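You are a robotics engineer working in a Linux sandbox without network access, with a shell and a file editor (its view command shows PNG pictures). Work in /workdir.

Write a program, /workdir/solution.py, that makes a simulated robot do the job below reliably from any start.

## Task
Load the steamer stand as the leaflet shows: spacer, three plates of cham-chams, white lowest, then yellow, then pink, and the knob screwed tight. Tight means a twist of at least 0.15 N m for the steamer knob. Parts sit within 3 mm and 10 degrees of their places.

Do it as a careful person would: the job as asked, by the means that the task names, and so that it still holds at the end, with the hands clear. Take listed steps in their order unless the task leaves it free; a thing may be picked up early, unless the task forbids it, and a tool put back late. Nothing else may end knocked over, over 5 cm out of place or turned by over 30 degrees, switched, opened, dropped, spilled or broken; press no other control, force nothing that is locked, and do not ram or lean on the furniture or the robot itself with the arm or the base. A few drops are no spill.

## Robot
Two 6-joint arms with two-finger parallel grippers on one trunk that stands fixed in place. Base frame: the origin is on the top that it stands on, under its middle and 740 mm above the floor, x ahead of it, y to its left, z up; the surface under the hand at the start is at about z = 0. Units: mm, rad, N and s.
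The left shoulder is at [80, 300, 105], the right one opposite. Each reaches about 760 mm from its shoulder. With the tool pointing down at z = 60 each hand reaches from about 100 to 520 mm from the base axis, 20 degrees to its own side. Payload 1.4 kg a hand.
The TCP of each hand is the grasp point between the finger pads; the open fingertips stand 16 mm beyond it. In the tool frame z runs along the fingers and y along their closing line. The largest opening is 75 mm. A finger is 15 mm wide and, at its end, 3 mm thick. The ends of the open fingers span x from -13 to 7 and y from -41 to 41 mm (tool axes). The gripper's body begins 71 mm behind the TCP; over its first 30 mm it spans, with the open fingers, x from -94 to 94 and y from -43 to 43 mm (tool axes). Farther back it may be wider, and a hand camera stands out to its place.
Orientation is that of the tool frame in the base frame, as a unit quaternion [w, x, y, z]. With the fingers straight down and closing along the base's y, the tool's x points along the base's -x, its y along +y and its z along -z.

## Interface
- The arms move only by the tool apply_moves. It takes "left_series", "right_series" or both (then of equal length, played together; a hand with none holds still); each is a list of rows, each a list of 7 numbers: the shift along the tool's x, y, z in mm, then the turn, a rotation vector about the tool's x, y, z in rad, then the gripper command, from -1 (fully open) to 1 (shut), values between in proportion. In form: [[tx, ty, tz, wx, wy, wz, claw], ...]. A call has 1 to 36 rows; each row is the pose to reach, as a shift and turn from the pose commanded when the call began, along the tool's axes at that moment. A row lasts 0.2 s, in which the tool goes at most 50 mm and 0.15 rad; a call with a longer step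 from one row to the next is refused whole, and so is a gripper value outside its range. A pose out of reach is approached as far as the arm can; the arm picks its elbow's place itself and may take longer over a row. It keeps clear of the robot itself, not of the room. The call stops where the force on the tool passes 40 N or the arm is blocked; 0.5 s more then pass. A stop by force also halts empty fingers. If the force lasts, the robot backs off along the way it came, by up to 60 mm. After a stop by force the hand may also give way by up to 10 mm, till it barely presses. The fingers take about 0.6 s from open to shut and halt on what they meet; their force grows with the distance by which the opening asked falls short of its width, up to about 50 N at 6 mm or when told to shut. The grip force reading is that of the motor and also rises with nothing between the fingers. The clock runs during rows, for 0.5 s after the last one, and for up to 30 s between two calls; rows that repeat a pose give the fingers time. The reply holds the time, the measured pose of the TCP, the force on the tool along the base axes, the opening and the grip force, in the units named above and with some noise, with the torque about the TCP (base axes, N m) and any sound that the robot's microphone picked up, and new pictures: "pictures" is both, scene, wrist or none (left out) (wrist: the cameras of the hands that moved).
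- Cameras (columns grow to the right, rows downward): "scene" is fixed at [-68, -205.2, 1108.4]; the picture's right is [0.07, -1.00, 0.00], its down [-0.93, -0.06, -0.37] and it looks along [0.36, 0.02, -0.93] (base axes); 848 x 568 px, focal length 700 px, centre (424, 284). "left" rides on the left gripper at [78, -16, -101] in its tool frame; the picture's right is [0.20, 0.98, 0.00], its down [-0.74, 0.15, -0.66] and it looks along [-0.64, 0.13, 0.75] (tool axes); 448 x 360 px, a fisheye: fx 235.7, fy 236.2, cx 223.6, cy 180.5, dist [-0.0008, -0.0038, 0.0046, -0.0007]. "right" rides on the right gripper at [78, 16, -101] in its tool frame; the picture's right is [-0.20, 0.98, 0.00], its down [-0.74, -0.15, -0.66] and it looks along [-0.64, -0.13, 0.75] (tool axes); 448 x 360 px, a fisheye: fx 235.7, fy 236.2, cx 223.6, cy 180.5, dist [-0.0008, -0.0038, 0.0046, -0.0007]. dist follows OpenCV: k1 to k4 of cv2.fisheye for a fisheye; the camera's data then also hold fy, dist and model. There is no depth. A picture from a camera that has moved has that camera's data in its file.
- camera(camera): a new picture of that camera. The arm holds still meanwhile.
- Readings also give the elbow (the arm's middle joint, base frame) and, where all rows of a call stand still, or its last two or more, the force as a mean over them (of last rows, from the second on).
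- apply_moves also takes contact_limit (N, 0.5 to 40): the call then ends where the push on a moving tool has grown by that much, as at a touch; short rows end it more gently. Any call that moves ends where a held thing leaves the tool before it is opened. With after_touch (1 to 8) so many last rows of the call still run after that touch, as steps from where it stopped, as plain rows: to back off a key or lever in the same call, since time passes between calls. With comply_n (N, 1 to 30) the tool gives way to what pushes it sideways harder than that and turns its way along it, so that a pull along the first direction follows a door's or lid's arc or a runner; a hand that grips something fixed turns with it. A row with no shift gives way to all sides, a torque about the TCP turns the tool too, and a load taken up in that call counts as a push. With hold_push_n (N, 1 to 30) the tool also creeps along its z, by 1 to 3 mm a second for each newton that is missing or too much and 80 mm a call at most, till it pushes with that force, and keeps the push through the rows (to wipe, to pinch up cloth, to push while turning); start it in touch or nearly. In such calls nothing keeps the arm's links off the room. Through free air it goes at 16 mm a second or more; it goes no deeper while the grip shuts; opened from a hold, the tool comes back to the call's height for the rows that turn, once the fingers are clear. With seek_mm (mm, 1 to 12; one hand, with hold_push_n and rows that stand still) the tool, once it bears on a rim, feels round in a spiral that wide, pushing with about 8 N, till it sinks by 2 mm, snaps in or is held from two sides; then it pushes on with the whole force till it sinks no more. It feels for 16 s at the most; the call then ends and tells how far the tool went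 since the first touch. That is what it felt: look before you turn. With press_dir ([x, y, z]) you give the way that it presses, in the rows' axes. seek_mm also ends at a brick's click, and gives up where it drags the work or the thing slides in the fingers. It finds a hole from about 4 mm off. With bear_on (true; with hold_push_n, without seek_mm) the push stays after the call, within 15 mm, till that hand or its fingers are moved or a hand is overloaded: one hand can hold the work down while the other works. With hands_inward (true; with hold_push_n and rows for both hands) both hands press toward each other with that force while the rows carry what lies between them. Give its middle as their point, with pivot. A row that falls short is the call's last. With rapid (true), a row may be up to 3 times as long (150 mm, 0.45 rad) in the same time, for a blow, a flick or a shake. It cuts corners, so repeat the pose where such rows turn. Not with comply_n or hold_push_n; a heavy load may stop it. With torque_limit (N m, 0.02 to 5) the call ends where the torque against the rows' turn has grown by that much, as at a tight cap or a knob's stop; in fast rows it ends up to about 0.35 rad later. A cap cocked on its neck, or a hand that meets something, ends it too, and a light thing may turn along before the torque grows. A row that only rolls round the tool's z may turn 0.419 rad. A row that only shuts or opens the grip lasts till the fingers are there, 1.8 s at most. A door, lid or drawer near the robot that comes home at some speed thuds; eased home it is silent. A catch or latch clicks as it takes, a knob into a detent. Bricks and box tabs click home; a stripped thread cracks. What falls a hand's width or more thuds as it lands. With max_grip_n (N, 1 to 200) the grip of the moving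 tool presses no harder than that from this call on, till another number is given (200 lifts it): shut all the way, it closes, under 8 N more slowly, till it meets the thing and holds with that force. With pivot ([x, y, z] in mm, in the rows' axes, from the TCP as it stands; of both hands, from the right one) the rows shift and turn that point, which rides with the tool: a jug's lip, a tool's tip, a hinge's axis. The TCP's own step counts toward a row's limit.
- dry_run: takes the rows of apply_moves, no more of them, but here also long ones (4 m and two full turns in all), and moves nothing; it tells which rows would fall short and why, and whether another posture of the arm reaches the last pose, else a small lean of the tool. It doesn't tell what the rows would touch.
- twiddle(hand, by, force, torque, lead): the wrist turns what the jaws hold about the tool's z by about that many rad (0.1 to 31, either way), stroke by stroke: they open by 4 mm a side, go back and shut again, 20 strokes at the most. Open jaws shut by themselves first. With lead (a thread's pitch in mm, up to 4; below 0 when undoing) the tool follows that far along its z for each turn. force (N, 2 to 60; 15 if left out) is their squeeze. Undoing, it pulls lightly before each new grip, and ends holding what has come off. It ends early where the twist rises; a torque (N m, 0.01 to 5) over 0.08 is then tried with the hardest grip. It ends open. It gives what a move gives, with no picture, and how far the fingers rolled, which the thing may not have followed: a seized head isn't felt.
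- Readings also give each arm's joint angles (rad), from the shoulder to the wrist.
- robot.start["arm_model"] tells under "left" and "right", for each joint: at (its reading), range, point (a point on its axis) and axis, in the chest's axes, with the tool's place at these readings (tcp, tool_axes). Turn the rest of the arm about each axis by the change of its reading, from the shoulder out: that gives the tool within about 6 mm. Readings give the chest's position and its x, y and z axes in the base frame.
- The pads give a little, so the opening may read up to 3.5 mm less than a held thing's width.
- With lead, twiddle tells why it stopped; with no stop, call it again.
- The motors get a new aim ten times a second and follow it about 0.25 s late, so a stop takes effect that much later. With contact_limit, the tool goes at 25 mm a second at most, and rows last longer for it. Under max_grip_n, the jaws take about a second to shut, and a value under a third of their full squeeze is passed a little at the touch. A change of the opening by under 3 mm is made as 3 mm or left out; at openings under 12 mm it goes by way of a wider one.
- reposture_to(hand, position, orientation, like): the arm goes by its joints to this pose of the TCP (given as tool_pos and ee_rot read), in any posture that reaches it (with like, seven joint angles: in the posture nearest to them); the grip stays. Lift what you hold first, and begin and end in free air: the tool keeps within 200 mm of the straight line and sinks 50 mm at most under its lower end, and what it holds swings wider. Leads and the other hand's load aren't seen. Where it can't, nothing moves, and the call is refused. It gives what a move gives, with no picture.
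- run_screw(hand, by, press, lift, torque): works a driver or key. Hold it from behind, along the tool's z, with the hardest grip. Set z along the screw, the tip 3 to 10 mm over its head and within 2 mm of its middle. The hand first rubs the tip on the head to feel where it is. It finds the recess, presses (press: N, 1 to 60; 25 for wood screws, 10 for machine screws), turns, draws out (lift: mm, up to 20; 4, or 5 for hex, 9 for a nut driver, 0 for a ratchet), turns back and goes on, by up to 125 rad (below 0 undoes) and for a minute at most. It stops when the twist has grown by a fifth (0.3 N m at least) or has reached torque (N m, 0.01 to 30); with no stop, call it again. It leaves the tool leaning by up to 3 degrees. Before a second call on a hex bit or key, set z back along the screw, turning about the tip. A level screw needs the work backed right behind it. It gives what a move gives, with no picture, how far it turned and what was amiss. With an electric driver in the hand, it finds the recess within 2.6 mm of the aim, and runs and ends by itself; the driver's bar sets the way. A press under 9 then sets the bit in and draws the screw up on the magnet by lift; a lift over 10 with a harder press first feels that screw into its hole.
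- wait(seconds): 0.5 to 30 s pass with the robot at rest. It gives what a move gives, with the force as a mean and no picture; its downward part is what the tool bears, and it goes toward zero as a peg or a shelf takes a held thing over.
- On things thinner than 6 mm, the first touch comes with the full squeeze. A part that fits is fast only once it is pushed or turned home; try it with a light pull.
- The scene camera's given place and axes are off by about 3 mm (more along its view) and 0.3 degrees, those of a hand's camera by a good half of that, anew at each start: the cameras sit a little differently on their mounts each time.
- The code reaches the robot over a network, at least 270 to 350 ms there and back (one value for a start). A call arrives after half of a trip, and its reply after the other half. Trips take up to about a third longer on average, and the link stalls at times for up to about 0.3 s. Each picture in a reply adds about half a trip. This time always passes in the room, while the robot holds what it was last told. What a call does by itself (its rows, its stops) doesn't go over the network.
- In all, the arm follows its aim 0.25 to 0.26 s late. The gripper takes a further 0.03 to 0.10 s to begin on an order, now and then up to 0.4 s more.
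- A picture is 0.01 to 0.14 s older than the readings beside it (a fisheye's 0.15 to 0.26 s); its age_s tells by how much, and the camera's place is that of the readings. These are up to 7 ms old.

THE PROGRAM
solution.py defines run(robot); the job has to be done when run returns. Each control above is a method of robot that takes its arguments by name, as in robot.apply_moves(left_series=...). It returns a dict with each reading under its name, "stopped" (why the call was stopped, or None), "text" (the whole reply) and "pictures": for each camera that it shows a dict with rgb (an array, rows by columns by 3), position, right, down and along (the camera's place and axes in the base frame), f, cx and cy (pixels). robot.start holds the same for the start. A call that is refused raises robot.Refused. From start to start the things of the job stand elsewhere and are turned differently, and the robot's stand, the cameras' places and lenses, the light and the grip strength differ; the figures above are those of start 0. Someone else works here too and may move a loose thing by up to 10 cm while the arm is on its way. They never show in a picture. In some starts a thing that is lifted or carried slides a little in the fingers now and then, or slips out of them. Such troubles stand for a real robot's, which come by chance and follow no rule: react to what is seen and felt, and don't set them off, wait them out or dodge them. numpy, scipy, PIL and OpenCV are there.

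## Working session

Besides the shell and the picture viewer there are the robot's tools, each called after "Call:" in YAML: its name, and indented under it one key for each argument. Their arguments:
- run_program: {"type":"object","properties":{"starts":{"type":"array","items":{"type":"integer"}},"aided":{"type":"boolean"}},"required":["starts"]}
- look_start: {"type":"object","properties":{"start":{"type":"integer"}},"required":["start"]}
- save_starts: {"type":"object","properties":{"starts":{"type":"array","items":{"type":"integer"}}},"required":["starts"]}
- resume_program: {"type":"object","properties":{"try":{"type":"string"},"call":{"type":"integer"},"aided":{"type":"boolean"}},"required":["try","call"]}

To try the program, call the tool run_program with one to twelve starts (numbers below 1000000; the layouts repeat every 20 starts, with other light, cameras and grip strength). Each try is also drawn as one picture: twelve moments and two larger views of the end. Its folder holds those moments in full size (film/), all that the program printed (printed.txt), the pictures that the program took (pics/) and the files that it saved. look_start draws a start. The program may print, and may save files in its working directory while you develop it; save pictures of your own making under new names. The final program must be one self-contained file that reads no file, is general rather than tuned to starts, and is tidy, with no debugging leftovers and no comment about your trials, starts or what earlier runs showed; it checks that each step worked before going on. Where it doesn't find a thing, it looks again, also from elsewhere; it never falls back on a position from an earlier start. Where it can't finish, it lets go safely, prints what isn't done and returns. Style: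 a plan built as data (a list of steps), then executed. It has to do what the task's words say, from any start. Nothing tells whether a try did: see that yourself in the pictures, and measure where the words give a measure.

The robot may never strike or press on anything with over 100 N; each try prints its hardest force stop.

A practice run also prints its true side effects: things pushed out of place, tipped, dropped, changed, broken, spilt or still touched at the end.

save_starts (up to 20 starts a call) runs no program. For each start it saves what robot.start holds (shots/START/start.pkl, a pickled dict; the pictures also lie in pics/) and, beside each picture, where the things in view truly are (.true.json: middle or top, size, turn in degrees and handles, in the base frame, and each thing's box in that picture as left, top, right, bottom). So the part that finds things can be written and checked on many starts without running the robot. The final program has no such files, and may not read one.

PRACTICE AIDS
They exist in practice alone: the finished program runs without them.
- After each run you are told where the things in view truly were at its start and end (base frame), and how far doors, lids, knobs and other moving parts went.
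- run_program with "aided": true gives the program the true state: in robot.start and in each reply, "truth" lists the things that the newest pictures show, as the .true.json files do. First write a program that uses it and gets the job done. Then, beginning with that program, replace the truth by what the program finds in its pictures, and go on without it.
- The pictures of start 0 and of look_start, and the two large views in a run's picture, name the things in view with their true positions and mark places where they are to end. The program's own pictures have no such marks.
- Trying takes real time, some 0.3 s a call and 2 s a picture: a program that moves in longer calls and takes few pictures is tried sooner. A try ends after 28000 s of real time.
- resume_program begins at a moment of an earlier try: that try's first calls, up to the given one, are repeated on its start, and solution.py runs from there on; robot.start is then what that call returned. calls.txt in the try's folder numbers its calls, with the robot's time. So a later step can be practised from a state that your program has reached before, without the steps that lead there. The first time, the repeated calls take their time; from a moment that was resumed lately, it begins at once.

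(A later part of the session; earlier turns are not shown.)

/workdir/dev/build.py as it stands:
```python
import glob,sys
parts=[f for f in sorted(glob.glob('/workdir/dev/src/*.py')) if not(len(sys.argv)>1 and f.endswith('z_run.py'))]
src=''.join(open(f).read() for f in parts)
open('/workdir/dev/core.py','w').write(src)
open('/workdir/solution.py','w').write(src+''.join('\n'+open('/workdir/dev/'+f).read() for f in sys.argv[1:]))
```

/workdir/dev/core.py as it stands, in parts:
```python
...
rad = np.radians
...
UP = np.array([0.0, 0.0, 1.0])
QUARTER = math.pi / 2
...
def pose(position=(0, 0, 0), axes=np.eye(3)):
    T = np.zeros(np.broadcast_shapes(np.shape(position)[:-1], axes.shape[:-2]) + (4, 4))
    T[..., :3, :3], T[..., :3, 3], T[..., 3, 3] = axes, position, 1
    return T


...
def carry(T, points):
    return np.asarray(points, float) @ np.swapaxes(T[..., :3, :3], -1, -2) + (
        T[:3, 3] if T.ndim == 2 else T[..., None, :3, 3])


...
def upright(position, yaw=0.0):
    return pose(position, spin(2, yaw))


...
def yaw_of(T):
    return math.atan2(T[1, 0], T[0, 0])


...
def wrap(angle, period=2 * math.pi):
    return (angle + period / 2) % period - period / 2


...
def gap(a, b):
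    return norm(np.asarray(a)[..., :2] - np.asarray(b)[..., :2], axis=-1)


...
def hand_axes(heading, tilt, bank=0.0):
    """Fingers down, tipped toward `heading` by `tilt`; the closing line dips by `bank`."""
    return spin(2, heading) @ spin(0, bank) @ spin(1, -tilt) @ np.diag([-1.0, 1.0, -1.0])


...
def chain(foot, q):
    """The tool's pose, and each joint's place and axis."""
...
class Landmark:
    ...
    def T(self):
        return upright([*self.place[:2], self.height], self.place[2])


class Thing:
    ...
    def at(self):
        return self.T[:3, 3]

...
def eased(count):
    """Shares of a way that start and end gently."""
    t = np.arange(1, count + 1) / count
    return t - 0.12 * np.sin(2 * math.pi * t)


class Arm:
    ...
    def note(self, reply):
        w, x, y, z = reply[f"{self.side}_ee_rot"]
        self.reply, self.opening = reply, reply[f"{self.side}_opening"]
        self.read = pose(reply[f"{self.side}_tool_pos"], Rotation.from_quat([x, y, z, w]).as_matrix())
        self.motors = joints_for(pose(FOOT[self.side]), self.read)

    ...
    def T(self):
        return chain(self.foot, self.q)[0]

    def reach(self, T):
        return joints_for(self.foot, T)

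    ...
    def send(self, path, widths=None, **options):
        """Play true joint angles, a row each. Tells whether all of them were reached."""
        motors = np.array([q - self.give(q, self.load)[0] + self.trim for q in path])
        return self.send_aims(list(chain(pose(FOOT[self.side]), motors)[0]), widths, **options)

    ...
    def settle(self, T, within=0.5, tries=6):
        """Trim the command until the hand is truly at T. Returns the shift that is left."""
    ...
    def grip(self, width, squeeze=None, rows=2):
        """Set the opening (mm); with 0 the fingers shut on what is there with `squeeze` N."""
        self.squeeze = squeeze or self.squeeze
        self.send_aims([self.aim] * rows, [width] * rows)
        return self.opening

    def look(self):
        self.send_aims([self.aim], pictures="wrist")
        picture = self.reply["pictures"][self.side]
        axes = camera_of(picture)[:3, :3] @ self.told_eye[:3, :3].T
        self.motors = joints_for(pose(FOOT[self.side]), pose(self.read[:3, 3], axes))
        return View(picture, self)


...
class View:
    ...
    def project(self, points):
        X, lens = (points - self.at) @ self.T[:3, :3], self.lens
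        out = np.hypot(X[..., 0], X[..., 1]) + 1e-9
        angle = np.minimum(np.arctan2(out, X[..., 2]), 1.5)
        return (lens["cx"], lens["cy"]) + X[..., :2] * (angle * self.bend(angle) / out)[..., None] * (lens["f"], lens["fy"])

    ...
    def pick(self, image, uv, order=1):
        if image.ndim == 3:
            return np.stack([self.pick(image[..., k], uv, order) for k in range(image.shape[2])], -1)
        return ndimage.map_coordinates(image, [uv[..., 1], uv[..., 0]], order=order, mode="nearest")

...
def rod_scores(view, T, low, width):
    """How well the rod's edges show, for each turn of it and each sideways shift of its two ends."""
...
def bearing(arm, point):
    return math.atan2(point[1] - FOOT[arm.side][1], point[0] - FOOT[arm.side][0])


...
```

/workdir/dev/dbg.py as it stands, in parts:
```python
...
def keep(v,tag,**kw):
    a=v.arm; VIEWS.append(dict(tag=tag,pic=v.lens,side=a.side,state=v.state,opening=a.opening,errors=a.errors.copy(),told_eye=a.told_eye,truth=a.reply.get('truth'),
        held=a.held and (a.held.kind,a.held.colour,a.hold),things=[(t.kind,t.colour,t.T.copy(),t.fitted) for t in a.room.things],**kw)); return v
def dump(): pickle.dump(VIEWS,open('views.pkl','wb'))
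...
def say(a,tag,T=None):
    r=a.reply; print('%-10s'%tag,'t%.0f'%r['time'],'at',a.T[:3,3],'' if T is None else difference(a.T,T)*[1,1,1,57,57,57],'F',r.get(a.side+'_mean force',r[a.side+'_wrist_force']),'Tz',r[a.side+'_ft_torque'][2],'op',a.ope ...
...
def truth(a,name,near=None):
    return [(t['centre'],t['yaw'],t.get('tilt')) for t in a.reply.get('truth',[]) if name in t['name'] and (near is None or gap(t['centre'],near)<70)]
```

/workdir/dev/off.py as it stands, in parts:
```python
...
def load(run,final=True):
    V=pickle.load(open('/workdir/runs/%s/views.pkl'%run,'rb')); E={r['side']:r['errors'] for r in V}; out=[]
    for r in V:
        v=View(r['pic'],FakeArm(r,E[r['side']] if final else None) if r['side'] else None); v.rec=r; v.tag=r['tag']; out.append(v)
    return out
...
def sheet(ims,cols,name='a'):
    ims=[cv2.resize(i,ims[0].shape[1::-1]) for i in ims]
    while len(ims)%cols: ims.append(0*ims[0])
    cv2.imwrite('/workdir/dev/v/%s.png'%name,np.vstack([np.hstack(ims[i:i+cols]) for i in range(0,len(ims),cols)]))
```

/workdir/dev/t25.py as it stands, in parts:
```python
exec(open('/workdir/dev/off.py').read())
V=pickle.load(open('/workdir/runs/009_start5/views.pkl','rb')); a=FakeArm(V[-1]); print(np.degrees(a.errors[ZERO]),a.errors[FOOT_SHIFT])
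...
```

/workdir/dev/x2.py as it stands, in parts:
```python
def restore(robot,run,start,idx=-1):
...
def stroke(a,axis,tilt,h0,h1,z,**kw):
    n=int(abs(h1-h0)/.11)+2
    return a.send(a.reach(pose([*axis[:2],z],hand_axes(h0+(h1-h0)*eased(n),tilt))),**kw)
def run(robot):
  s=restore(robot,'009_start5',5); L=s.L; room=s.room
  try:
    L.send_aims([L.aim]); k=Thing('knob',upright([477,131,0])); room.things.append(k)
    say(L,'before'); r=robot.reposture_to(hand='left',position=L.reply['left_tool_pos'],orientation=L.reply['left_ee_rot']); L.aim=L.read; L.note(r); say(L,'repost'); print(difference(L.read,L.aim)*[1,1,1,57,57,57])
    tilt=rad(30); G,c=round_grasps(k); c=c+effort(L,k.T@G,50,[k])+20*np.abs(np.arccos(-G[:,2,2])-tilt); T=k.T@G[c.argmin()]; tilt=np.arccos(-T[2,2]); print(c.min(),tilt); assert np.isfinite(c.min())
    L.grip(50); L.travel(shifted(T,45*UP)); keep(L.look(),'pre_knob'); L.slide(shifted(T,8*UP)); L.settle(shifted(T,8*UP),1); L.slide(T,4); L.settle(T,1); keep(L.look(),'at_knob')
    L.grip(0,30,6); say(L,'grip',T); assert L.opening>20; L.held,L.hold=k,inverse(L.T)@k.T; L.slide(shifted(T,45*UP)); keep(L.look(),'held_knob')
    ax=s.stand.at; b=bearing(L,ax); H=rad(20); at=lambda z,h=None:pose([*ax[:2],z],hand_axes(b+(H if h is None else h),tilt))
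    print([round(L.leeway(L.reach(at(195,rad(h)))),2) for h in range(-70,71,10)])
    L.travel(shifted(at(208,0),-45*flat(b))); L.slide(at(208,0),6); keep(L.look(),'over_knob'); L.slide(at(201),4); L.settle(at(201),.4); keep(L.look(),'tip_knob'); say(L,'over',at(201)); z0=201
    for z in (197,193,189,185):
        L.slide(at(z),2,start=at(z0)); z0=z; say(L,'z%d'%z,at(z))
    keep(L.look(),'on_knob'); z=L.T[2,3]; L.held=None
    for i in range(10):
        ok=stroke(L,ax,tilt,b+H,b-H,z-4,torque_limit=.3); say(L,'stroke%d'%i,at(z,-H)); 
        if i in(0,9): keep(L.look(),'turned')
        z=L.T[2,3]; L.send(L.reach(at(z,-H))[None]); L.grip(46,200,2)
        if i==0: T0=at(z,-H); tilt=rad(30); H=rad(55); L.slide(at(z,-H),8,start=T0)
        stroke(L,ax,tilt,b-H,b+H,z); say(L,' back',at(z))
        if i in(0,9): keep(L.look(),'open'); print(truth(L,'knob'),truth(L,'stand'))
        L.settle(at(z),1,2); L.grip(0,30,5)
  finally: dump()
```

Call:
resume_program:
  try: "runs/014_start5"
  call: 318
  aided: true

```text
start 5: the program ran to its end; ended at 908 s after 30 calls; force stops 0; side effects: none; picture: runs/015_start5/film.png
truly, at the start (base frame, mm): steamer stand middle [359.0, 69.0, 84.0], turned -86.0 degrees; spacer sleeve middle [338.0, 192.0, 12.0], turned -127.0 degrees; steamer plate middle [229.0, 271.0, 20.0], turned -91.0 degrees; white cham-cham middle [406.0, -46.0, 10.0], turned 8.0 degrees; white cham-cham middle [171.0, 13.0, 10.0], turned 32.0 degrees; white cham-cham middle [300.0, -134.0, 22.0], turned -139.0 degrees; white cham-cham middle [510.0, -155.0, 10.0], turned 104.0 degrees; steamer plate middle [471.0, 510.0, 20.0], turned 52.0 degrees; yellow cham-cham middle [406.0, -145.0, 22.0], turned -19.0 degrees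; yellow cham-cham middle [495.0, -241.0, 10.0], turned 93.0 degrees; yellow cham-cham middle [496.0, 38.0, 10.0], turned -105.0 degrees; yellow cham-cham middle [502.0, -89.0, 12.0], turned -12.0 degrees; steamer plate middle [453.0, 276.0, 20.0], turned -89.0 degrees; pink cham-cham middle [310.0, -44.0, 10.0], turned 39.0 degrees; pink cham-cham middle [220.0, -236.0, 10.0], turned 62.0 degrees; pink cham-cham middle [195.0, -105.0, 10.0], turned -90.0 degrees
truly, at the end (base frame, mm): steamer plate middle [360.0, 59.0, 55.0], turned -85.0 degrees; white cham-cham middle [406.0, -46.0, 10.0], turned 8.0 degrees; white cham-cham middle [171.0, 13.0, 10.0], turned 32.0 degrees; white cham-cham middle [300.0, -134.0, 22.0], turned -139.0 degrees; white cham-cham middle [510.0, -155.0, 10.0], turned 104.0 degrees; steamer plate middle [360.0, 58.0, 135.0], turned -85.0 degrees; yellow cham-cham middle [406.0, -145.0, 22.0], turned -19.0 degrees; yellow cham-cham middle [495.0, -241.0, 10.0], turned 93.0 degrees; yellow cham-cham middle [502.0, -89.0, 12.0], turned -12.0 degrees; steamer plate middle [359.0, 58.0, 95.0], turned -85.0 degrees; pink cham-cham middle [310.0, -44.0, 10.0], turned 39.0 degrees; pink cham-cham middle [220.0, -236.0, 10.0], turned 62.0 degrees; pink cham-cham middle [195.0, -105.0, 10.0], turned -90.0 degrees; pink cham-cham middle [283.0, -325.0, 10.0], turned 128.0 degrees; steamer knob middle [360.0, 59.0, 171.0], turned 155.0 degrees; pot lid middle [208.0, -465.0, 10.0], turned 90.0 degrees
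.04  0.01  1.51 -1.35  0.01 -0.01] K [-398. 2718.   42.  -16. -697.  -38.]
d14        t878 at [359.78  70.28 182.64] [-0.72  2.78 -1.36 -0.44 -0.72 -0.21] F [2.5, -3.9, 9.5] Tz 0.12 op 31.0 53.6
F [ 1.16 -2.36  6.21] M [0.54 0.33 0.06] tau [ 0.33  1.3   1.65  0.29 -0.22 -0.14] dq [-0.04  0.91  1.53 -1.21 -0.07 -0.62] K [-471.   82.   62.  -13.  174.   13.]
d20        t880 at [360.09  70.89 182.31] [-0.41  3.39 -1.69 -0.71 -1.33 -0.35] F [0.6, -2.8, 8.8] Tz 0.13 op 31.0 54.2
F [ 0.12 -2.59  8.42] M [0.66 0.33 0.13] tau [ 0.57  2.02  2.15  0.2  -0.26 -0.14] dq [-0.03  1.31  2.18 -1.64 -0.38 -0.8 ] K [-1155.    88.    56.    -7.    39.    10.]
[([359.0, 69.0, 171.0], -114.0, 0)] [([359.0, 69.0, 55.0], -2.0, 2)]
h40        t885 at [358.14  70.65 181.73] [-2.36  3.15 -2.27 -0.66 -1.85  0.76] F [-2.4, -0.4, 9.1] Tz 0.22 op 31.0 54.4
F [-2.07 -0.25  7.9 ] M [0.18 0.14 0.18] tau [ 0.36  2.58  2.   -0.02 -0.1   0.07] dq [ 0.23  1.64  1.67 -1.82 -1.2   0.79] K [89. 90. 69.  1.  5.  5.]
h30        t888 at [360.86  69.89 181.66] [ 0.36  2.39 -2.34 -1.08 -2.25  1.47] F [0.0, -0.3, 7.7] Tz 0.2 op 31.0 54.1
F [-1.35  0.18  7.95] M [-0.09  0.19  0.15] tau [0.1  2.75 2.3  0.27 0.01 0.19] dq [ 0.14  1.51  1.68 -1.25 -1.54  1.16] K [ 39. 104.  78. -13.  -0.   9.]
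h20        t891 at [362.94  67.95 181.62] [ 2.44  0.45 -2.38 -1.52 -2.4   1.93] F [-1.5, 1.1, 5.8] Tz 0.26 op 31.0 53.8
F [-1.46 -0.1   7.41] M [0.05 0.1  0.22] tau [ 0.14  2.55  2.18  0.3  -0.06  0.2 ] dq [ 0.08  1.52  1.46 -0.37 -1.38  1.46] K [ 98.  96.  86. -46.   2.   8.]
h0         t894 at [362.14  62.45 181.91] [ 1.64 -5.05 -2.09 -2.69 -2.3   1.28] F [0.4, -1.8, 8.4] Tz 0.33 op 31.0 53.7
F [-1.12 -0.78  6.41] M [0.1  0.07 0.23] tau [0.25 2.16 2.02 0.42 0.06 0.23] dq [ 0.22  1.62  1.14  0.74 -0.29  1.48] K [ 65.  76. 101.  32. -12.   9.]
h-20       t898 at [361.41  59.94 181.59] [ 0.91 -7.56 -2.41 -3.41 -1.69  1.29] F [-2.2, -0.2, 2.7] Tz 0.29 op 31.0 54.4
F [-3.07  0.74  3.82] M [-0.05  0.1   0.25] tau [ 0.27  1.54  0.73 -0.35  0.26  0.37] dq [0.11 1.43 1.23 1.04 0.78 2.03] K [144.  61.  34. -19.  19.  10.]
h-40       t901 at [358.01  58.03 181.41] [-2.49 -9.47 -2.59 -3.81 -0.67  1.38] F [-2.1, 0.3, 3.4] Tz 0.3 op 31.0 53.8
F [-2.4  -0.11  4.49] M [0.05 0.3  0.28] tau [ 0.33  1.45  0.84 -0.37  0.41  0.49] dq [0.27 1.81 0.66 1.43 1.73 2.65] K [ 68.  46.  73. -15.  14.  11.]
[([358.0, 57.0, 171.0], 157.0, 0)] [([358.0, 57.0, 55.0], -82.0, 2)]
[([360.0, 59.0, 171.0], 155.0, 0)] [([360.0, 59.0, 55.0], -85.0, 2)]
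```

```bash
cd /workdir; cat runs/015_start5/printed.txt | cut -c1-230
```

```text
grip       t869 at [360.61  69.11 182.85] [ 0.11  1.61 -1.15  0.16  0.29  0.25] F [-0.46, 1.21, 0.54] Tz 0.0 op 31.0 53.8
F [-0.99  1.75  0.22] M [-0.28 -0.13  0.  ] tau [-0.27  0.53  0.02 -0.16 -0.02  0.07] dq [-0.1  -0.06 -0.13 -0.15  0.08  0.05] K [ 150. -528.   -8.   59.  -12.   78.]
d4         t872 at [360.52  68.91 182.9 ] [ 0.02  1.41 -1.1   0.07  0.17  0.21] F [3.1, -2.0, 3.2] Tz 0.08 op 31.0 54.3
F [ 1.27 -1.69  3.4 ] M [0.12 0.06 0.07] tau [ 0.11  0.86  1.22  0.52 -0.11  0.08] dq [-0.08 -0.17  0.93 -0.94  0.06  0.03] K [ -81. -285.   75.  -32. -105.  145.]
d8         t875 at [360.34  69.3  182.79] [-0.16  1.8  -1.21 -0.12 -0.11  0.15] F [2.0, -2.3, 3.4] Tz 0.08 op 31.0 54.1
F [ 1.27 -2.57  3.67] M [0.4  0.2  0.12] tau [ 0.31  0.6   1.11  0.39 -0.12  0.01] dq [-0.04  0.01  1.51 -1.35  0.01 -0.01] K [-398. 2718.   42.  -16. -697.  -38.]
d14        t878 at [359.78  70.28 182.64] [-0.72  2.78 -1.36 -0.44 -0.72 -0.21] F [2.5, -3.9, 9.5] Tz 0.12 op 31.0 53.6
F [ 1.16 -2.36  6.21] M [0.54 0.33 0.06] tau [ 0.33  1.3   1.65  0.29 -0.22 -0.14] dq [-0.04  0.91  1.53 -1.21 -0.07 -0.62] K [-471.   82.   62.  -13.  174.   13.]
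d20        t880 at [360.09  70.89 182.31] [-0.41  3.39 -1.69 -0.71 -1.33 -0.35] F [0.6, -2.8, 8.8] Tz 0.13 op 31.0 54.2
F [ 0.12 -2.59  8.42] M [0.66 0.33 0.13] tau [ 0.57  2.02  2.15  0.2  -0.26 -0.14] dq [-0.03  1.31  2.18 -1.64 -0.38 -0.8 ] K [-1155.    88.    56.    -7.    39.    10.]
[([359.0, 69.0, 171.0], -114.0, 0)] [([359.0, 69.0, 55.0], -2.0, 2)]
h40        t885 at [358.14  70.65 181.73] [-2.36  3.15 -2.27 -0.66 -1.85  0.76] F [-2.4, -0.4, 9.1] Tz 0.22 op 31.0 54.4
F [-2.07 -0.25  7.9 ] M [0.18 0.14 0.18] tau [ 0.36  2.58  2.   -0.02 -0.1   0.07] dq [ 0.23  1.64  1.67 -1.82 -1.2   0.79] K [89. 90. 69.  1.  5.  5.]
h30        t888 at [360.86  69.89 181.66] [ 0.36  2.39 -2.34 -1.08 -2.25  1.47] F [0.0, -0.3, 7.7] Tz 0.2 op 31.0 54.1
F [-1.35  0.18  7.95] M [-0.09  0.19  0.15] tau [0.1  2.75 2.3  0.27 0.01 0.19] dq [ 0.14  1.51  1.68 -1.25 -1.54  1.16] K [ 39. 104.  78. -13.  -0.   9.]
h20        t891 at [362.94  67.95 181.62] [ 2.44  0.45 -2.38 -1.52 -2.4   1.93] F [-1.5, 1.1, 5.8] Tz 0.26 op 31.0 53.8
F [-1.46 -0.1   7.41] M [0.05 0.1  0.22] tau [ 0.14  2.55  2.18  0.3  -0.06  0.2 ] dq [ 0.08  1.52  1.46 -0.37 -1.38  1.46] K [ 98.  96.  86. -46.   2.   8.]
h0         t894 at [362.14  62.45 181.91] [ 1.64 -5.05 -2.09 -2.69 -2.3   1.28] F [0.4, -1.8, 8.4] Tz 0.33 op 31.0 53.7
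F [-1.12 -0.78  6.41] M [0.1  0.07 0.23] tau [0.25 2.16 2.02 0.42 0.06 0.23] dq [ 0.22  1.62  1.14  0.74 -0.29  1.48] K [ 65.  76. 101.  32. -12.   9.]
h-20       t898 at [361.41  59.94 181.59] [ 0.91 -7.56 -2.41 -3.41 -1.69  1.29] F [-2.2, -0.2, 2.7] Tz 0.29 op 31.0 54.4
F [-3.07  0.74  3.82] M [-0.05  0.1   0.25] tau [ 0.27  1.54  0.73 -0.35  0.26  0.37] dq [0.11 1.43 1.23 1.04 0.78 2.03] K [144.  61.  34. -19.  19.  10.]
h-40       t901 at [358.01  58.03 181.41] [-2.49 -9.47 -2.59 -3.81 -0.67  1.38] F [-2.1, 0.3, 3.4] Tz 0.3 op 31.0 53.8
F [-2.4  -0.11  4.49] M [0.05 0.3  0.28] tau [ 0.33  1.45  0.84 -0.37  0.41  0.49] dq [0.27 1.81 0.66 1.43 1.73 2.65] K [ 68.  46.  73. -15.  14.  11.]
[([358.0, 57.0, 171.0], 157.0, 0)] [([358.0, 57.0, 55.0], -82.0, 2)]
[([360.0, 59.0, 171.0], 155.0, 0)] [([360.0, 59.0, 55.0], -85.0, 2)]
```

```bash
cd /workdir/dev; python3 - <<'E'
s=open('x2.py').read()
s=s[:s.index('def run(robot)')]+'''KP=np.array([80,80,80,10,10,10.])
def pressed(a,T,F):
    q=a.reach(T); tool,p,ax=chain(a.foot,q)
    return q-(np.cross(ax,(tool[...,None,:3,3]-p)/1000)[...,2]*np.asarray(F)[...,None])/KP
def run(robot):
  s=restore(robot,'009_start5',5); L=s.L; room=s.room
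  def sync():
    r=robot.reposture_to(hand='left',position=L.reply['left_tool_pos'],orientation=L.reply['left_ee_rot']); L.aim=L.read; L.note(r)
  def tell(tag,T): say(L,tag,T); print('     M',L.reply['left_ft_torque'],L.reply['stopped'])
  try:
    L.grip(46,200,2); sync()
    ax=s.stand.at; b=bearing(L,ax); H=rad(50); tilt=rad(30); at=lambda z,h:pose([*ax[:2],z],hand_axes(b+h,tilt)); z=184; stops=0; F=20
    for i in range(6):
        h=wrap(yaw_of(L.T)+math.pi-b); stroke(L,ax,tilt,b+h,b+H,z); L.settle(at(z,H),1,2); L.grip(0,50,3)
        L.send(pressed(L,np.array([at(z,H)]*7),F*np.minimum(np.arange(1,8)/5,1))); tell('pressed',at(z,H))
        n=24; ok=L.send(pressed(L,np.array([at(z,h) for h in H-2*H*eased(n)]),F),torque_limit=.35); tell('stroke%d'%i,at(z,-H))
        if ok: L.send(pressed(L,np.array([at(z,-H)]*4),F*np.array([.75,.5,.25,0])))
        else: stops+=1; L.note(robot.wait(seconds=1)); tell('after',at(z,-H))
        L.grip(46,200,2)
        if not ok: sync()
        keep(L.look(),'open'); print(truth(L,'knob'),truth(L,'plate')[:1])
        if stops==2: break
  finally: dump()
'''
open('x5.py','w').write(s)
E
python3 build.py dbg.py x0.py x5.py; awk '$2>650 && $2<672' ../runs/014_start5/calls.txt
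```

```text
267 653.6 s apply_moves
268 655.0 s apply_moves
269 660.6 s apply_moves
270 662.5 s apply_moves
271 668.2 s apply_moves
272 669.6 s apply_moves
```

Call:
resume_program:
  try: "runs/014_start5"
  call: 267
  aided: true

```text
start 5: the program ran to its end; ended at 713 s after 27 calls; force stops 0; side effects: none; picture: runs/016_start5/film.png
truly, at the start (base frame, mm): steamer stand middle [359.0, 69.0, 84.0], turned -86.0 degrees; spacer sleeve middle [338.0, 192.0, 12.0], turned -127.0 degrees; steamer plate middle [229.0, 271.0, 20.0], turned -91.0 degrees; white cham-cham middle [406.0, -46.0, 10.0], turned 8.0 degrees; white cham-cham middle [171.0, 13.0, 10.0], turned 32.0 degrees; white cham-cham middle [300.0, -134.0, 22.0], turned -139.0 degrees; white cham-cham middle [510.0, -155.0, 10.0], turned 104.0 degrees; steamer plate middle [471.0, 510.0, 20.0], turned 52.0 degrees; yellow cham-cham middle [406.0, -145.0, 22.0], turned -19.0 degrees; yellow cham-cham middle [495.0, -241.0, 10.0], turned 93.0 degrees; yellow cham-cham middle [496.0, 38.0, 10.0], turned -105.0 degrees; yellow cham-cham middle [502.0, -89.0, 12.0], turned -12.0 degrees; steamer plate middle [453.0, 276.0, 20.0], turned -89.0 degrees; pink cham-cham middle [310.0, -44.0, 10.0], turned 39.0 degrees; pink cham-cham middle [220.0, -236.0, 10.0], turned 62.0 degrees; pink cham-cham middle [195.0, -105.0, 10.0], turned -90.0 degrees
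truly, at the end (base frame, mm): steamer plate middle [360.0, 67.0, 55.0], turned -86.0 degrees; white cham-cham middle [406.0, -46.0, 10.0], turned 8.0 degrees; white cham-cham middle [171.0, 13.0, 10.0], turned 32.0 degrees; white cham-cham middle [300.0, -134.0, 22.0], turned -139.0 degrees; white cham-cham middle [510.0, -155.0, 10.0], turned 104.0 degrees; steamer plate middle [360.0, 67.0, 135.0], turned -86.0 degrees; yellow cham-cham middle [406.0, -145.0, 22.0], turned -19.0 degrees; yellow cham-cham middle [495.0, -241.0, 10.0], turned 93.0 degrees; yellow cham-cham middle [502.0, -89.0, 12.0], turned -12.0 degrees; steamer plate middle [359.0, 67.0, 95.0], turned -86.0 degrees; pink cham-cham middle [310.0, -44.0, 10.0], turned 39.0 degrees; pink cham-cham middle [220.0, -236.0, 10.0], turned 62.0 degrees; pink cham-cham middle [195.0, -105.0, 10.0], turned -90.0 degrees; pink cham-cham middle [283.0, -325.0, 10.0], turned 128.0 degrees; steamer knob middle [360.0, 67.0, 171.0], turned -179.0 degrees; pot lid middle [208.0, -465.0, 10.0], turned 90.0 degrees
pressed    t666 at [355.94  67.01 180.11] [-3.7  -0.58 -3.89 -0.15  1.22 -0.21] F [-1.16, 2.18, 15.63] Tz -0.07 op 30.5 54.7
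     M [-0.15, -0.03, -0.07] None
stroke0    t672 at [356.28  69.12 180.57] [-3.36  1.53 -3.43  0.92  0.82  0.65] F [-0.5, 0.7, 16.7] Tz 0.07 op 30.5 54.3
     M [0.13, 0.58, 0.07] None
[([359.0, 68.0, 172.0], -108.0, 0)] [([359.0, 68.0, 55.0], -87.0, 2)]
pressed    t685 at [355.97  67.06 180.82] [-3.67 -0.53 -3.18 -0.2   1.21  0.02] F [-1.83, 2.88, 15.19] Tz -0.1 op 31.0 54.2
     M [-0.22, -0.06, -0.1] None
stroke1    t691 at [359.2   66.91 184.53] [-0.44 -0.67  0.53  0.16  0.24 32.47] F [2.0, -2.0, 2.6] Tz 0.04 op 31.0 54.9 stopped in row 16 (left hand): the torque grew by the amount asked; the commanded pose is now the measured one
     M [0.22, -0.2, 0.04] stopped in row 16 (left hand): the torque grew by the amount asked; the commanded pose is now the measured one
after      t692 at [359.14  66.97 184.53] [-0.5  -0.61  0.53  0.16  0.24 32.48] F [1.81, -2.06, 3.6] Tz 0.03 op 31.0 53.9
     M [0.15, 0.0, 0.03] None
[([360.0, 67.0, 171.0], -175.0, 0)] [([360.0, 67.0, 55.0], -86.0, 2)]
pressed    t705 at [356.56  65.76 180.24] [-3.08 -1.82 -3.76 -0.18  1.32 -0.06] F [0.32, 1.31, 17.06] Tz -0.1 op 30.8 54.1
     M [-0.09, 0.12, -0.1] None
stroke2    t707 at [359.32  66.55 184.41] [-0.32 -1.03  0.41 -0.17 -0.04 95.31] F [1.3, -1.1, 1.3] Tz 0.1 op 30.8 54.4 stopped in row 5 (left hand): the torque grew by the amount asked; the commanded pose is now the measured one
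     M [0.22, 0.09, 0.1] stopped in row 5 (left hand): the torque grew by the amount asked; the commanded pose is now the measured one
after      t709 at [359.34  66.58 184.35] [-0.3  -1.    0.35 -0.32 -0.06 95.19] F [0.52, -0.84, 1.98] Tz 0.04 op 30.8 53.8
     M [0.01, 0.02, 0.04] None
[([360.0, 67.0, 171.0], -179.0, 0)] [([360.0, 67.0, 55.0], -86.0, 2)]
```

```bash
cd /workdir; cat runs/016_start5/printed.txt | cut -c1-230 | head -20
```

```text
pressed    t666 at [355.94  67.01 180.11] [-3.7  -0.58 -3.89 -0.15  1.22 -0.21] F [-1.16, 2.18, 15.63] Tz -0.07 op 30.5 54.7
     M [-0.15, -0.03, -0.07] None
stroke0    t672 at [356.28  69.12 180.57] [-3.36  1.53 -3.43  0.92  0.82  0.65] F [-0.5, 0.7, 16.7] Tz 0.07 op 30.5 54.3
     M [0.13, 0.58, 0.07] None
[([359.0, 68.0, 172.0], -108.0, 0)] [([359.0, 68.0, 55.0], -87.0, 2)]
pressed    t685 at [355.97  67.06 180.82] [-3.67 -0.53 -3.18 -0.2   1.21  0.02] F [-1.83, 2.88, 15.19] Tz -0.1 op 31.0 54.2
     M [-0.22, -0.06, -0.1] None
stroke1    t691 at [359.2   66.91 184.53] [-0.44 -0.67  0.53  0.16  0.24 32.47] F [2.0, -2.0, 2.6] Tz 0.04 op 31.0 54.9 stopped in row 16 (left hand): the torque grew by the amount asked; the commanded pose is now the measured one
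     M [0.22, -0.2, 0.04] stopped in row 16 (left hand): the torque grew by the amount asked; the commanded pose is now the measured one
after      t692 at [359.14  66.97 184.53] [-0.5  -0.61  0.53  0.16  0.24 32.48] F [1.81, -2.06, 3.6] Tz 0.03 op 31.0 53.9
     M [0.15, 0.0, 0.03] None
[([360.0, 67.0, 171.0], -175.0, 0)] [([360.0, 67.0, 55.0], -86.0, 2)]
pressed    t705 at [356.56  65.76 180.24] [-3.08 -1.82 -3.76 -0.18  1.32 -0.06] F [0.32, 1.31, 17.06] Tz -0.1 op 30.8 54.1
     M [-0.09, 0.12, -0.1] None
stroke2    t707 at [359.32  66.55 184.41] [-0.32 -1.03  0.41 -0.17 -0.04 95.31] F [1.3, -1.1, 1.3] Tz 0.1 op 30.8 54.4 stopped in row 5 (left hand): the torque grew by the amount asked; the commanded pose is now the measured one
     M [0.22, 0.09, 0.1] stopped in row 5 (left hand): the torque grew by the amount asked; the commanded pose is now the measured one
after      t709 at [359.34  66.58 184.35] [-0.3  -1.    0.35 -0.32 -0.06 95.19] F [0.52, -0.84, 1.98] Tz 0.04 op 30.8 53.8
     M [0.01, 0.02, 0.04] None
[([360.0, 67.0, 171.0], -179.0, 0)] [([360.0, 67.0, 55.0], -86.0, 2)]
```

```bash
cd /workdir/dev; python3 - <<'E'
s=open('x5.py').read()
a=s.index("    for i in range(6):"); b=s.index("  finally")
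s=s[:a]+'''    F=30; H=rad(20); h=wrap(yaw_of(L.T)+math.pi-b); stroke(L,ax,tilt,b+h,b+H,z); L.settle(at(z,H),1,2); L.grip(0,50,3)
    L.send(pressed(L,np.array([at(z,H)]*7),F*np.minimum(np.arange(1,8)/5,1))); tell('pressed',at(z,H))
    for d in range(3,40,3):
        ok=L.send(pressed(L,np.array([at(z,H-rad(d))]*4),F)); say(L,'d%d'%d,at(z,H))
        if d%9==0: L.look(); print(truth(L,'knob'),truth(L,'plate')[:1])
        if not ok: break
    L.send(pressed(L,np.array([L.T]*4),F*np.array([.75,.5,.25,0]))); L.grip(46,200,2); L.look(); print(truth(L,'knob'),truth(L,'plate')[:1])
'''+s[b:]
s=s.replace("ax=s.stand.at;","ax=np.array([360.3,66,0]);")
open('x6.py','w').write(s)
E
python3 build.py dbg.py x0.py x6.py; tail -1 ../runs/016_start5/calls.txt
```

```text
294 712.3 s apply_moves
```

Call:
resume_program:
  try: "runs/016_start5"
  call: 294
  aided: true

```text
start 5: the program ran to its end; ended at 751 s after 26 calls; force stops 0; side effects: none; picture: runs/017_start5/film.png
truly, at the start (base frame, mm): steamer stand middle [359.0, 69.0, 84.0], turned -86.0 degrees; spacer sleeve middle [338.0, 192.0, 12.0], turned -127.0 degrees; steamer plate middle [229.0, 271.0, 20.0], turned -91.0 degrees; white cham-cham middle [406.0, -46.0, 10.0], turned 8.0 degrees; white cham-cham middle [171.0, 13.0, 10.0], turned 32.0 degrees; white cham-cham middle [300.0, -134.0, 22.0], turned -139.0 degrees; white cham-cham middle [510.0, -155.0, 10.0], turned 104.0 degrees; steamer plate middle [471.0, 510.0, 20.0], turned 52.0 degrees; yellow cham-cham middle [406.0, -145.0, 22.0], turned -19.0 degrees; yellow cham-cham middle [495.0, -241.0, 10.0], turned 93.0 degrees; yellow cham-cham middle [496.0, 38.0, 10.0], turned -105.0 degrees; yellow cham-cham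 middle [502.0, -89.0, 12.0], turned -12.0 degrees; steamer plate middle [453.0, 276.0, 20.0], turned -89.0 degrees; pink cham-cham middle [310.0, -44.0, 10.0], turned 39.0 degrees; pink cham-cham middle [220.0, -236.0, 10.0], turned 62.0 degrees; pink cham-cham middle [195.0, -105.0, 10.0], turned -90.0 degrees
truly, at the end (base frame, mm): steamer plate middle [359.0, 71.0, 55.0], turned -92.0 degrees; white cham-cham middle [406.0, -46.0, 10.0], turned 8.0 degrees; white cham-cham middle [171.0, 13.0, 10.0], turned 32.0 degrees; white cham-cham middle [300.0, -134.0, 22.0], turned -139.0 degrees; white cham-cham middle [510.0, -155.0, 10.0], turned 104.0 degrees; steamer plate middle [359.0, 71.0, 135.0], turned -93.0 degrees; yellow cham-cham middle [406.0, -145.0, 22.0], turned -19.0 degrees; yellow cham-cham middle [495.0, -241.0, 10.0], turned 93.0 degrees; yellow cham-cham middle [502.0, -89.0, 12.0], turned -12.0 degrees; steamer plate middle [359.0, 71.0, 95.0], turned -93.0 degrees; pink cham-cham middle [310.0, -44.0, 10.0], turned 39.0 degrees; pink cham-cham middle [220.0, -236.0, 10.0], turned 62.0 degrees; pink cham-cham middle [195.0, -105.0, 10.0], turned -90.0 degrees; pink cham-cham middle [283.0, -325.0, 10.0], turned 128.0 degrees; steamer knob middle [359.0, 71.0, 171.0], turned 145.0 degrees; pot lid middle [208.0, -465.0, 10.0], turned 90.0 degrees
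pressed    t722 at [355.85  65.64 171.47] [ -4.45  -0.36 -12.53   0.58   2.3   -0.47] F [1.38, -0.87, 23.55] Tz 0.05 op 30.4 54.3
     M [0.07, 0.1, 0.05] None
d3         t723 at [355.94  65.94 171.31] [ -4.36  -0.06 -12.69   0.48   2.29  -1.77] F [0.41, -2.54, 24.29] Tz 0.21 op 30.4 54.0
d6         t725 at [355.82  65.87 171.31] [ -4.48  -0.13 -12.69   0.49   2.21  -4.49] F [1.31, -3.28, 25.56] Tz 0.29 op 30.4 53.9
d9         t726 at [355.78  65.9  171.25] [ -4.52  -0.1  -12.75   0.5    2.21  -7.24] F [0.23, -2.98, 25.39] Tz 0.33 op 30.4 54.1
[([359.0, 67.0, 171.0], 174.0, 0)] [([360.0, 67.0, 55.0], -86.0, 2)]
d12        t729 at [355.65  65.95 171.26] [ -4.65  -0.05 -12.74   0.7    2.3  -10.17] F [-0.51, -2.17, 24.47] Tz 0.35 op 30.4 54.0
d15        t731 at [355.8   66.21 171.22] [ -4.5    0.21 -12.78   0.68   2.27 -12.79] F [-0.01, -2.76, 25.3] Tz 0.37 op 30.4 54.3
d18        t732 at [355.57  66.19 171.36] [ -4.73   0.19 -12.64   0.52   2.2  -16.03] F [0.34, -3.61, 25.36] Tz 0.35 op 30.4 54.3
[([359.0, 67.0, 171.0], 165.0, 0)] [([359.0, 67.0, 55.0], -87.0, 2)]
d21        t735 at [355.33  66.92 171.39] [ -4.97   0.92 -12.61   0.61   2.21 -19.18] F [-1.32, -2.67, 24.38] Tz 0.38 op 30.4 53.9
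d24        t737 at [355.29  67.35 171.32] [ -5.01   1.35 -12.68   0.54   2.25 -21.66] F [-2.12, -1.67, 23.53] Tz 0.42 op 30.4 54.0
d27        t738 at [355.35  67.79 171.31] [ -4.95   1.79 -12.69   0.67   2.35 -24.48] F [-1.81, -2.07, 23.39] Tz 0.43 op 30.4 54.1
[([359.0, 69.0, 171.0], 156.0, 0)] [([359.0, 69.0, 55.0], -89.0, 2)]
d30        t741 at [355.47  68.49 171.45] [ -4.83   2.49 -12.55   0.71   2.55 -27.47] F [-2.13, -0.91, 22.58] Tz 0.44 op 30.4 54.2
d33        t743 at [355.31  69.5  171.47] [ -4.99   3.5  -12.53   0.87   2.58 -30.57] F [-1.61, -0.96, 23.87] Tz 0.38 op 30.4 53.9
d36        t744 at [355.45  70.09 171.45] [ -4.85   4.09 -12.55   0.82   2.52 -33.38] F [-2.5, -1.19, 23.13] Tz 0.43 op 30.4 53.7
[([359.0, 71.0, 171.0], 148.0, 0)] [([359.0, 71.0, 55.0], -92.0, 2)]
d39        t747 at [355.5   70.71 171.59] [ -4.8    4.71 -12.41   1.04   2.51 -36.31] F [-2.03, -1.17, 22.95] Tz 0.45 op 30.4 54.5
[([359.0, 71.0, 171.0], 145.0, 0)] [([359.0, 71.0, 55.0], -92.0, 2)]
```

```bash
cd /workdir/dev
cat > t26.py <<'E'
exec(open('/workdir/dev/off.py').read())
V=load('009_start5'); T=upright([359.3,67.5,0]); tot=0; ims=[]
for i in (5,6,7,8,9,13,14,15,21,22,23):
    v=V[i]; sc,turns,ends,axis,side,seen=rod_scores(v,T,85 if i>20 else 45,3); s=sc.max(0); face=np.degrees(wrap(math.atan2(*(v.at-T[:3,3])[[1,0]])-rad(4),QUARTER))
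    print(i,'dist %.0f face %.0f seen %.2f'%(gap(v.at,T[:3,3]),face,seen),'err',np.degrees(wrap(turns[s.argmax()]-rad(4),QUARTER)).round(),ends[sc.max(1).argmax()],(s.max()-np.median(s)).round(2)); tot=tot+s*(seen>.5)
    print('    cum',np.degrees(wrap(turns[tot.argmax()]-rad(4),QUARTER)).round())
    hs=np.linspace(165,20,300); of=np.arange(-12,12,.2); P=carry(T,hs[:,None]*UP)[:,None]+of[:,None]*side
    im=v.pick(v.rgb,v.project(P)).astype('uint8')[...,::-1].copy(); cv2.putText(im,'%d %.0f'%(i,face),(2,12),0,.4,(0,255,255)); ims.append(cv2.resize(im,None,fx=1.3,fy=1.3))
sheet(ims,11)
E
python3 t26.py
```

```text
5 dist 167 face -21 seen 1.00 err -6.0 [-0.5 -0.5] 0.1
    cum -6.0
6 dist 134 face 38 seen 1.00 err -8.0 [0.5 0. ] 0.18
    cum -6.0
7 dist 137 face -36 seen 1.00 err -12.0 [-0.25 -0.5 ] 0.32
    cum -8.0
8 dist 174 face -41 seen 1.00 err -12.0 [-0.75 -0.75] 0.28
    cum -10.0
9 dist 178 face -41 seen 1.00 err -10.0 [-1. -1.] 0.27
    cum -10.0
13 dist 118 face -45 seen 1.00 err -12.0 [-0.25 -0.25] 0.17
    cum -10.0
14 dist 151 face 42 seen 0.78 err -18.0 [ 0.25 -0.25] 0.07
    cum -10.0
15 dist 149 face -32 seen 0.75 err -28.0 [2.25 2.25] 0.09
    cum -10.0
21 dist 118 face 7 seen 1.00 err -6.0 [0.75 0.25] 0.17
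    cum -10.0
22 dist 150 face 12 seen 1.00 err 20.0 [-0.5  -0.75] 0.14
    cum -10.0
23 dist 150 face -34 seen 0.65 err -8.0 [ 0.75 -0.5 ] 0.13
    cum -10.0
```

View /workdir/dev/v/a.png

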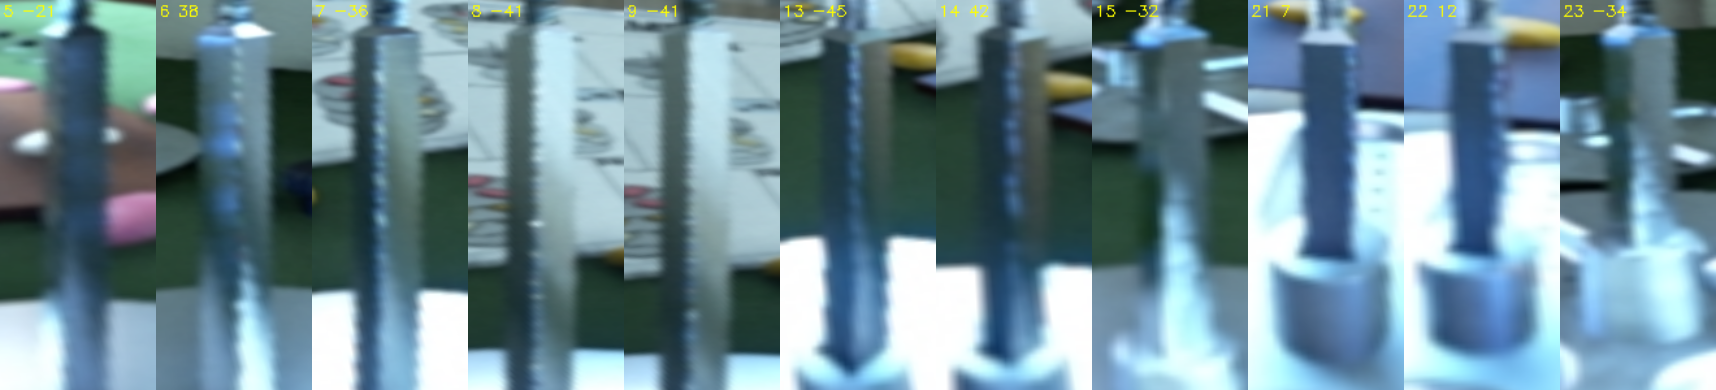

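```bash
cd /workdir/dev; cat > t27.py <<'E'
import pickle,numpy as np,cv2
ims=[]
for s in range(20):
    S=pickle.load(open(f'../shots/{s}/start.pkl','rb')); p=S['pictures']['scene']
    if s<20: print(s,[k for k in p if k not in('rgb','position','right','down','along','f','cx','cy','age_s')],p['rgb'].shape,np.round(p['position']),round(p['f']),end=' | ')
    for n in ('scene','left'):
        rgb=S['pictures'][n]['rgb']; L=np.log(cv2.GaussianBlur(rgb.astype('float32'),(0,0),1)+6); g=L[...,1]-(L[...,0]+L[...,2])/2; gr=L[...,1]-L[...,0]; gb=L[...,1]-L[...,2]
        m=(gr>.2)&(gb>.05); print(np.percentile(gr[m],[5,50]).round(2),np.percentile(gb[m],[5,50]).round(2),end=' ')
        if n=='scene':
            x=np.clip(np.minimum(g,gr)/.4,0,1); ims.append(cv2.resize(cv2.applyColorMap((x*255).astype('uint8'),cv2.COLORMAP_TURBO),(424,284),interpolation=cv2.INTER_AREA))
    print()
cv2.imwrite('v/a.png',np.vstack([np.hstack(ims[i:i+4]) for i in range(0,20,4)]))
E
python3 t27.py
```

```text
0 [] (568, 848, 3) [ -68. -205. 1108.] 700 | [0.37 0.46] [0.16 0.27] [0.43 0.51] [0.3  0.49] 
1 [] (568, 848, 3) [-317. -319.  777.] 713 | [0.26 0.51] [0.1  0.28] [0.41 0.47] [0.2  0.39] 
2 [] (568, 848, 3) [-908. -994.  700.] 780 | [0.26 0.32] [0.18 0.35] [0.38 0.45] [0.2  0.34] 
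3 [] (568, 848, 3) [ -165. -1049.   522.] 780 | [0.26 0.49] [0.07 0.21] [0.48 0.57] [0.11 0.25] 
4 [] (568, 848, 3) [  54. -159. 1141.] 584 | [0.42 0.47] [0.14 0.2 ] [0.51 0.55] [0.17 0.25] 
5 [] (568, 848, 3) [  27.  218. 1125.] 670 | [0.42 0.53] [0.11 0.19] [0.48 0.53] [0.15 0.27] 
6 [] (568, 848, 3) [ -786. -1526.  1255.] 780 | [0.22 0.42] [0.08 0.19] [0.47 0.52] [0.19 0.28] 
7 [] (568, 848, 3) [ -171. -1046.  1396.] 780 | [0.23 0.5 ] [0.1 0.2] [0.68 0.78] [0.18 0.31] 
8 [] (568, 848, 3) [-559. -669.  831.] 780 | [0.21 0.53] [0.1  0.18] [0.5  0.54] [0.12 0.2 ] 
9 [] (568, 848, 3) [  -3. -294.  968.] 630 | [0.31 0.56] [0.1  0.23] [0.55 0.64] [0.14 0.28] 
10 [] (568, 848, 3) [-237. -363.  796.] 647 | [0.22 0.43] [0.08 0.23] [0.41 0.46] [0.14 0.24] 
11 [] (568, 848, 3) [  79.  -15. 1096.] 648 | [0.47 0.52] [0.13 0.21] [0.57 0.62] [0.14 0.25] 
12 [] (568, 848, 3) [-236. -373.  827.] 724 | [0.3  0.47] [0.14 0.31] [0.44 0.5 ] [0.19 0.34] 
13 [] (568, 848, 3) [ -44. -222. 1419.] 780 | [0.47 0.55] [0.15 0.24] [0.5  0.56] [0.22 0.33] 
14 [] (568, 848, 3) [ -622. -1320.   572.] 780 | [0.22 0.37] [0.14 0.31] [0.42 0.49] [0.28 0.43] 
15 [] (568, 848, 3) [-42. 558. 977.] 506 | [0.34 0.54] [0.08 0.18] [0.49 0.55] [0.14 0.28] 
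16 [] (568, 848, 3) [  27. -446.  897.] 682 | [0.26 0.5 ] [0.13 0.37] [0.35 0.48] [0.23 0.46] 
17 [] (568, 848, 3) [  -94. -1086.   975.] 780 | [0.26 0.39] [0.18 0.28] [0.29 0.56] [0.16 0.52] 
18 [] (568, 848, 3) [-169. -729. 1229.] 774 | [0.27 0.43] [0.2  0.35] [0.29 0.42] [0.26 0.6 ] 
19 [] (568, 848, 3) [-239. -298.  887.] 710 | [0.23 0.52] [0.1  0.19] [0.6  0.64] [0.1  0.15] 
```

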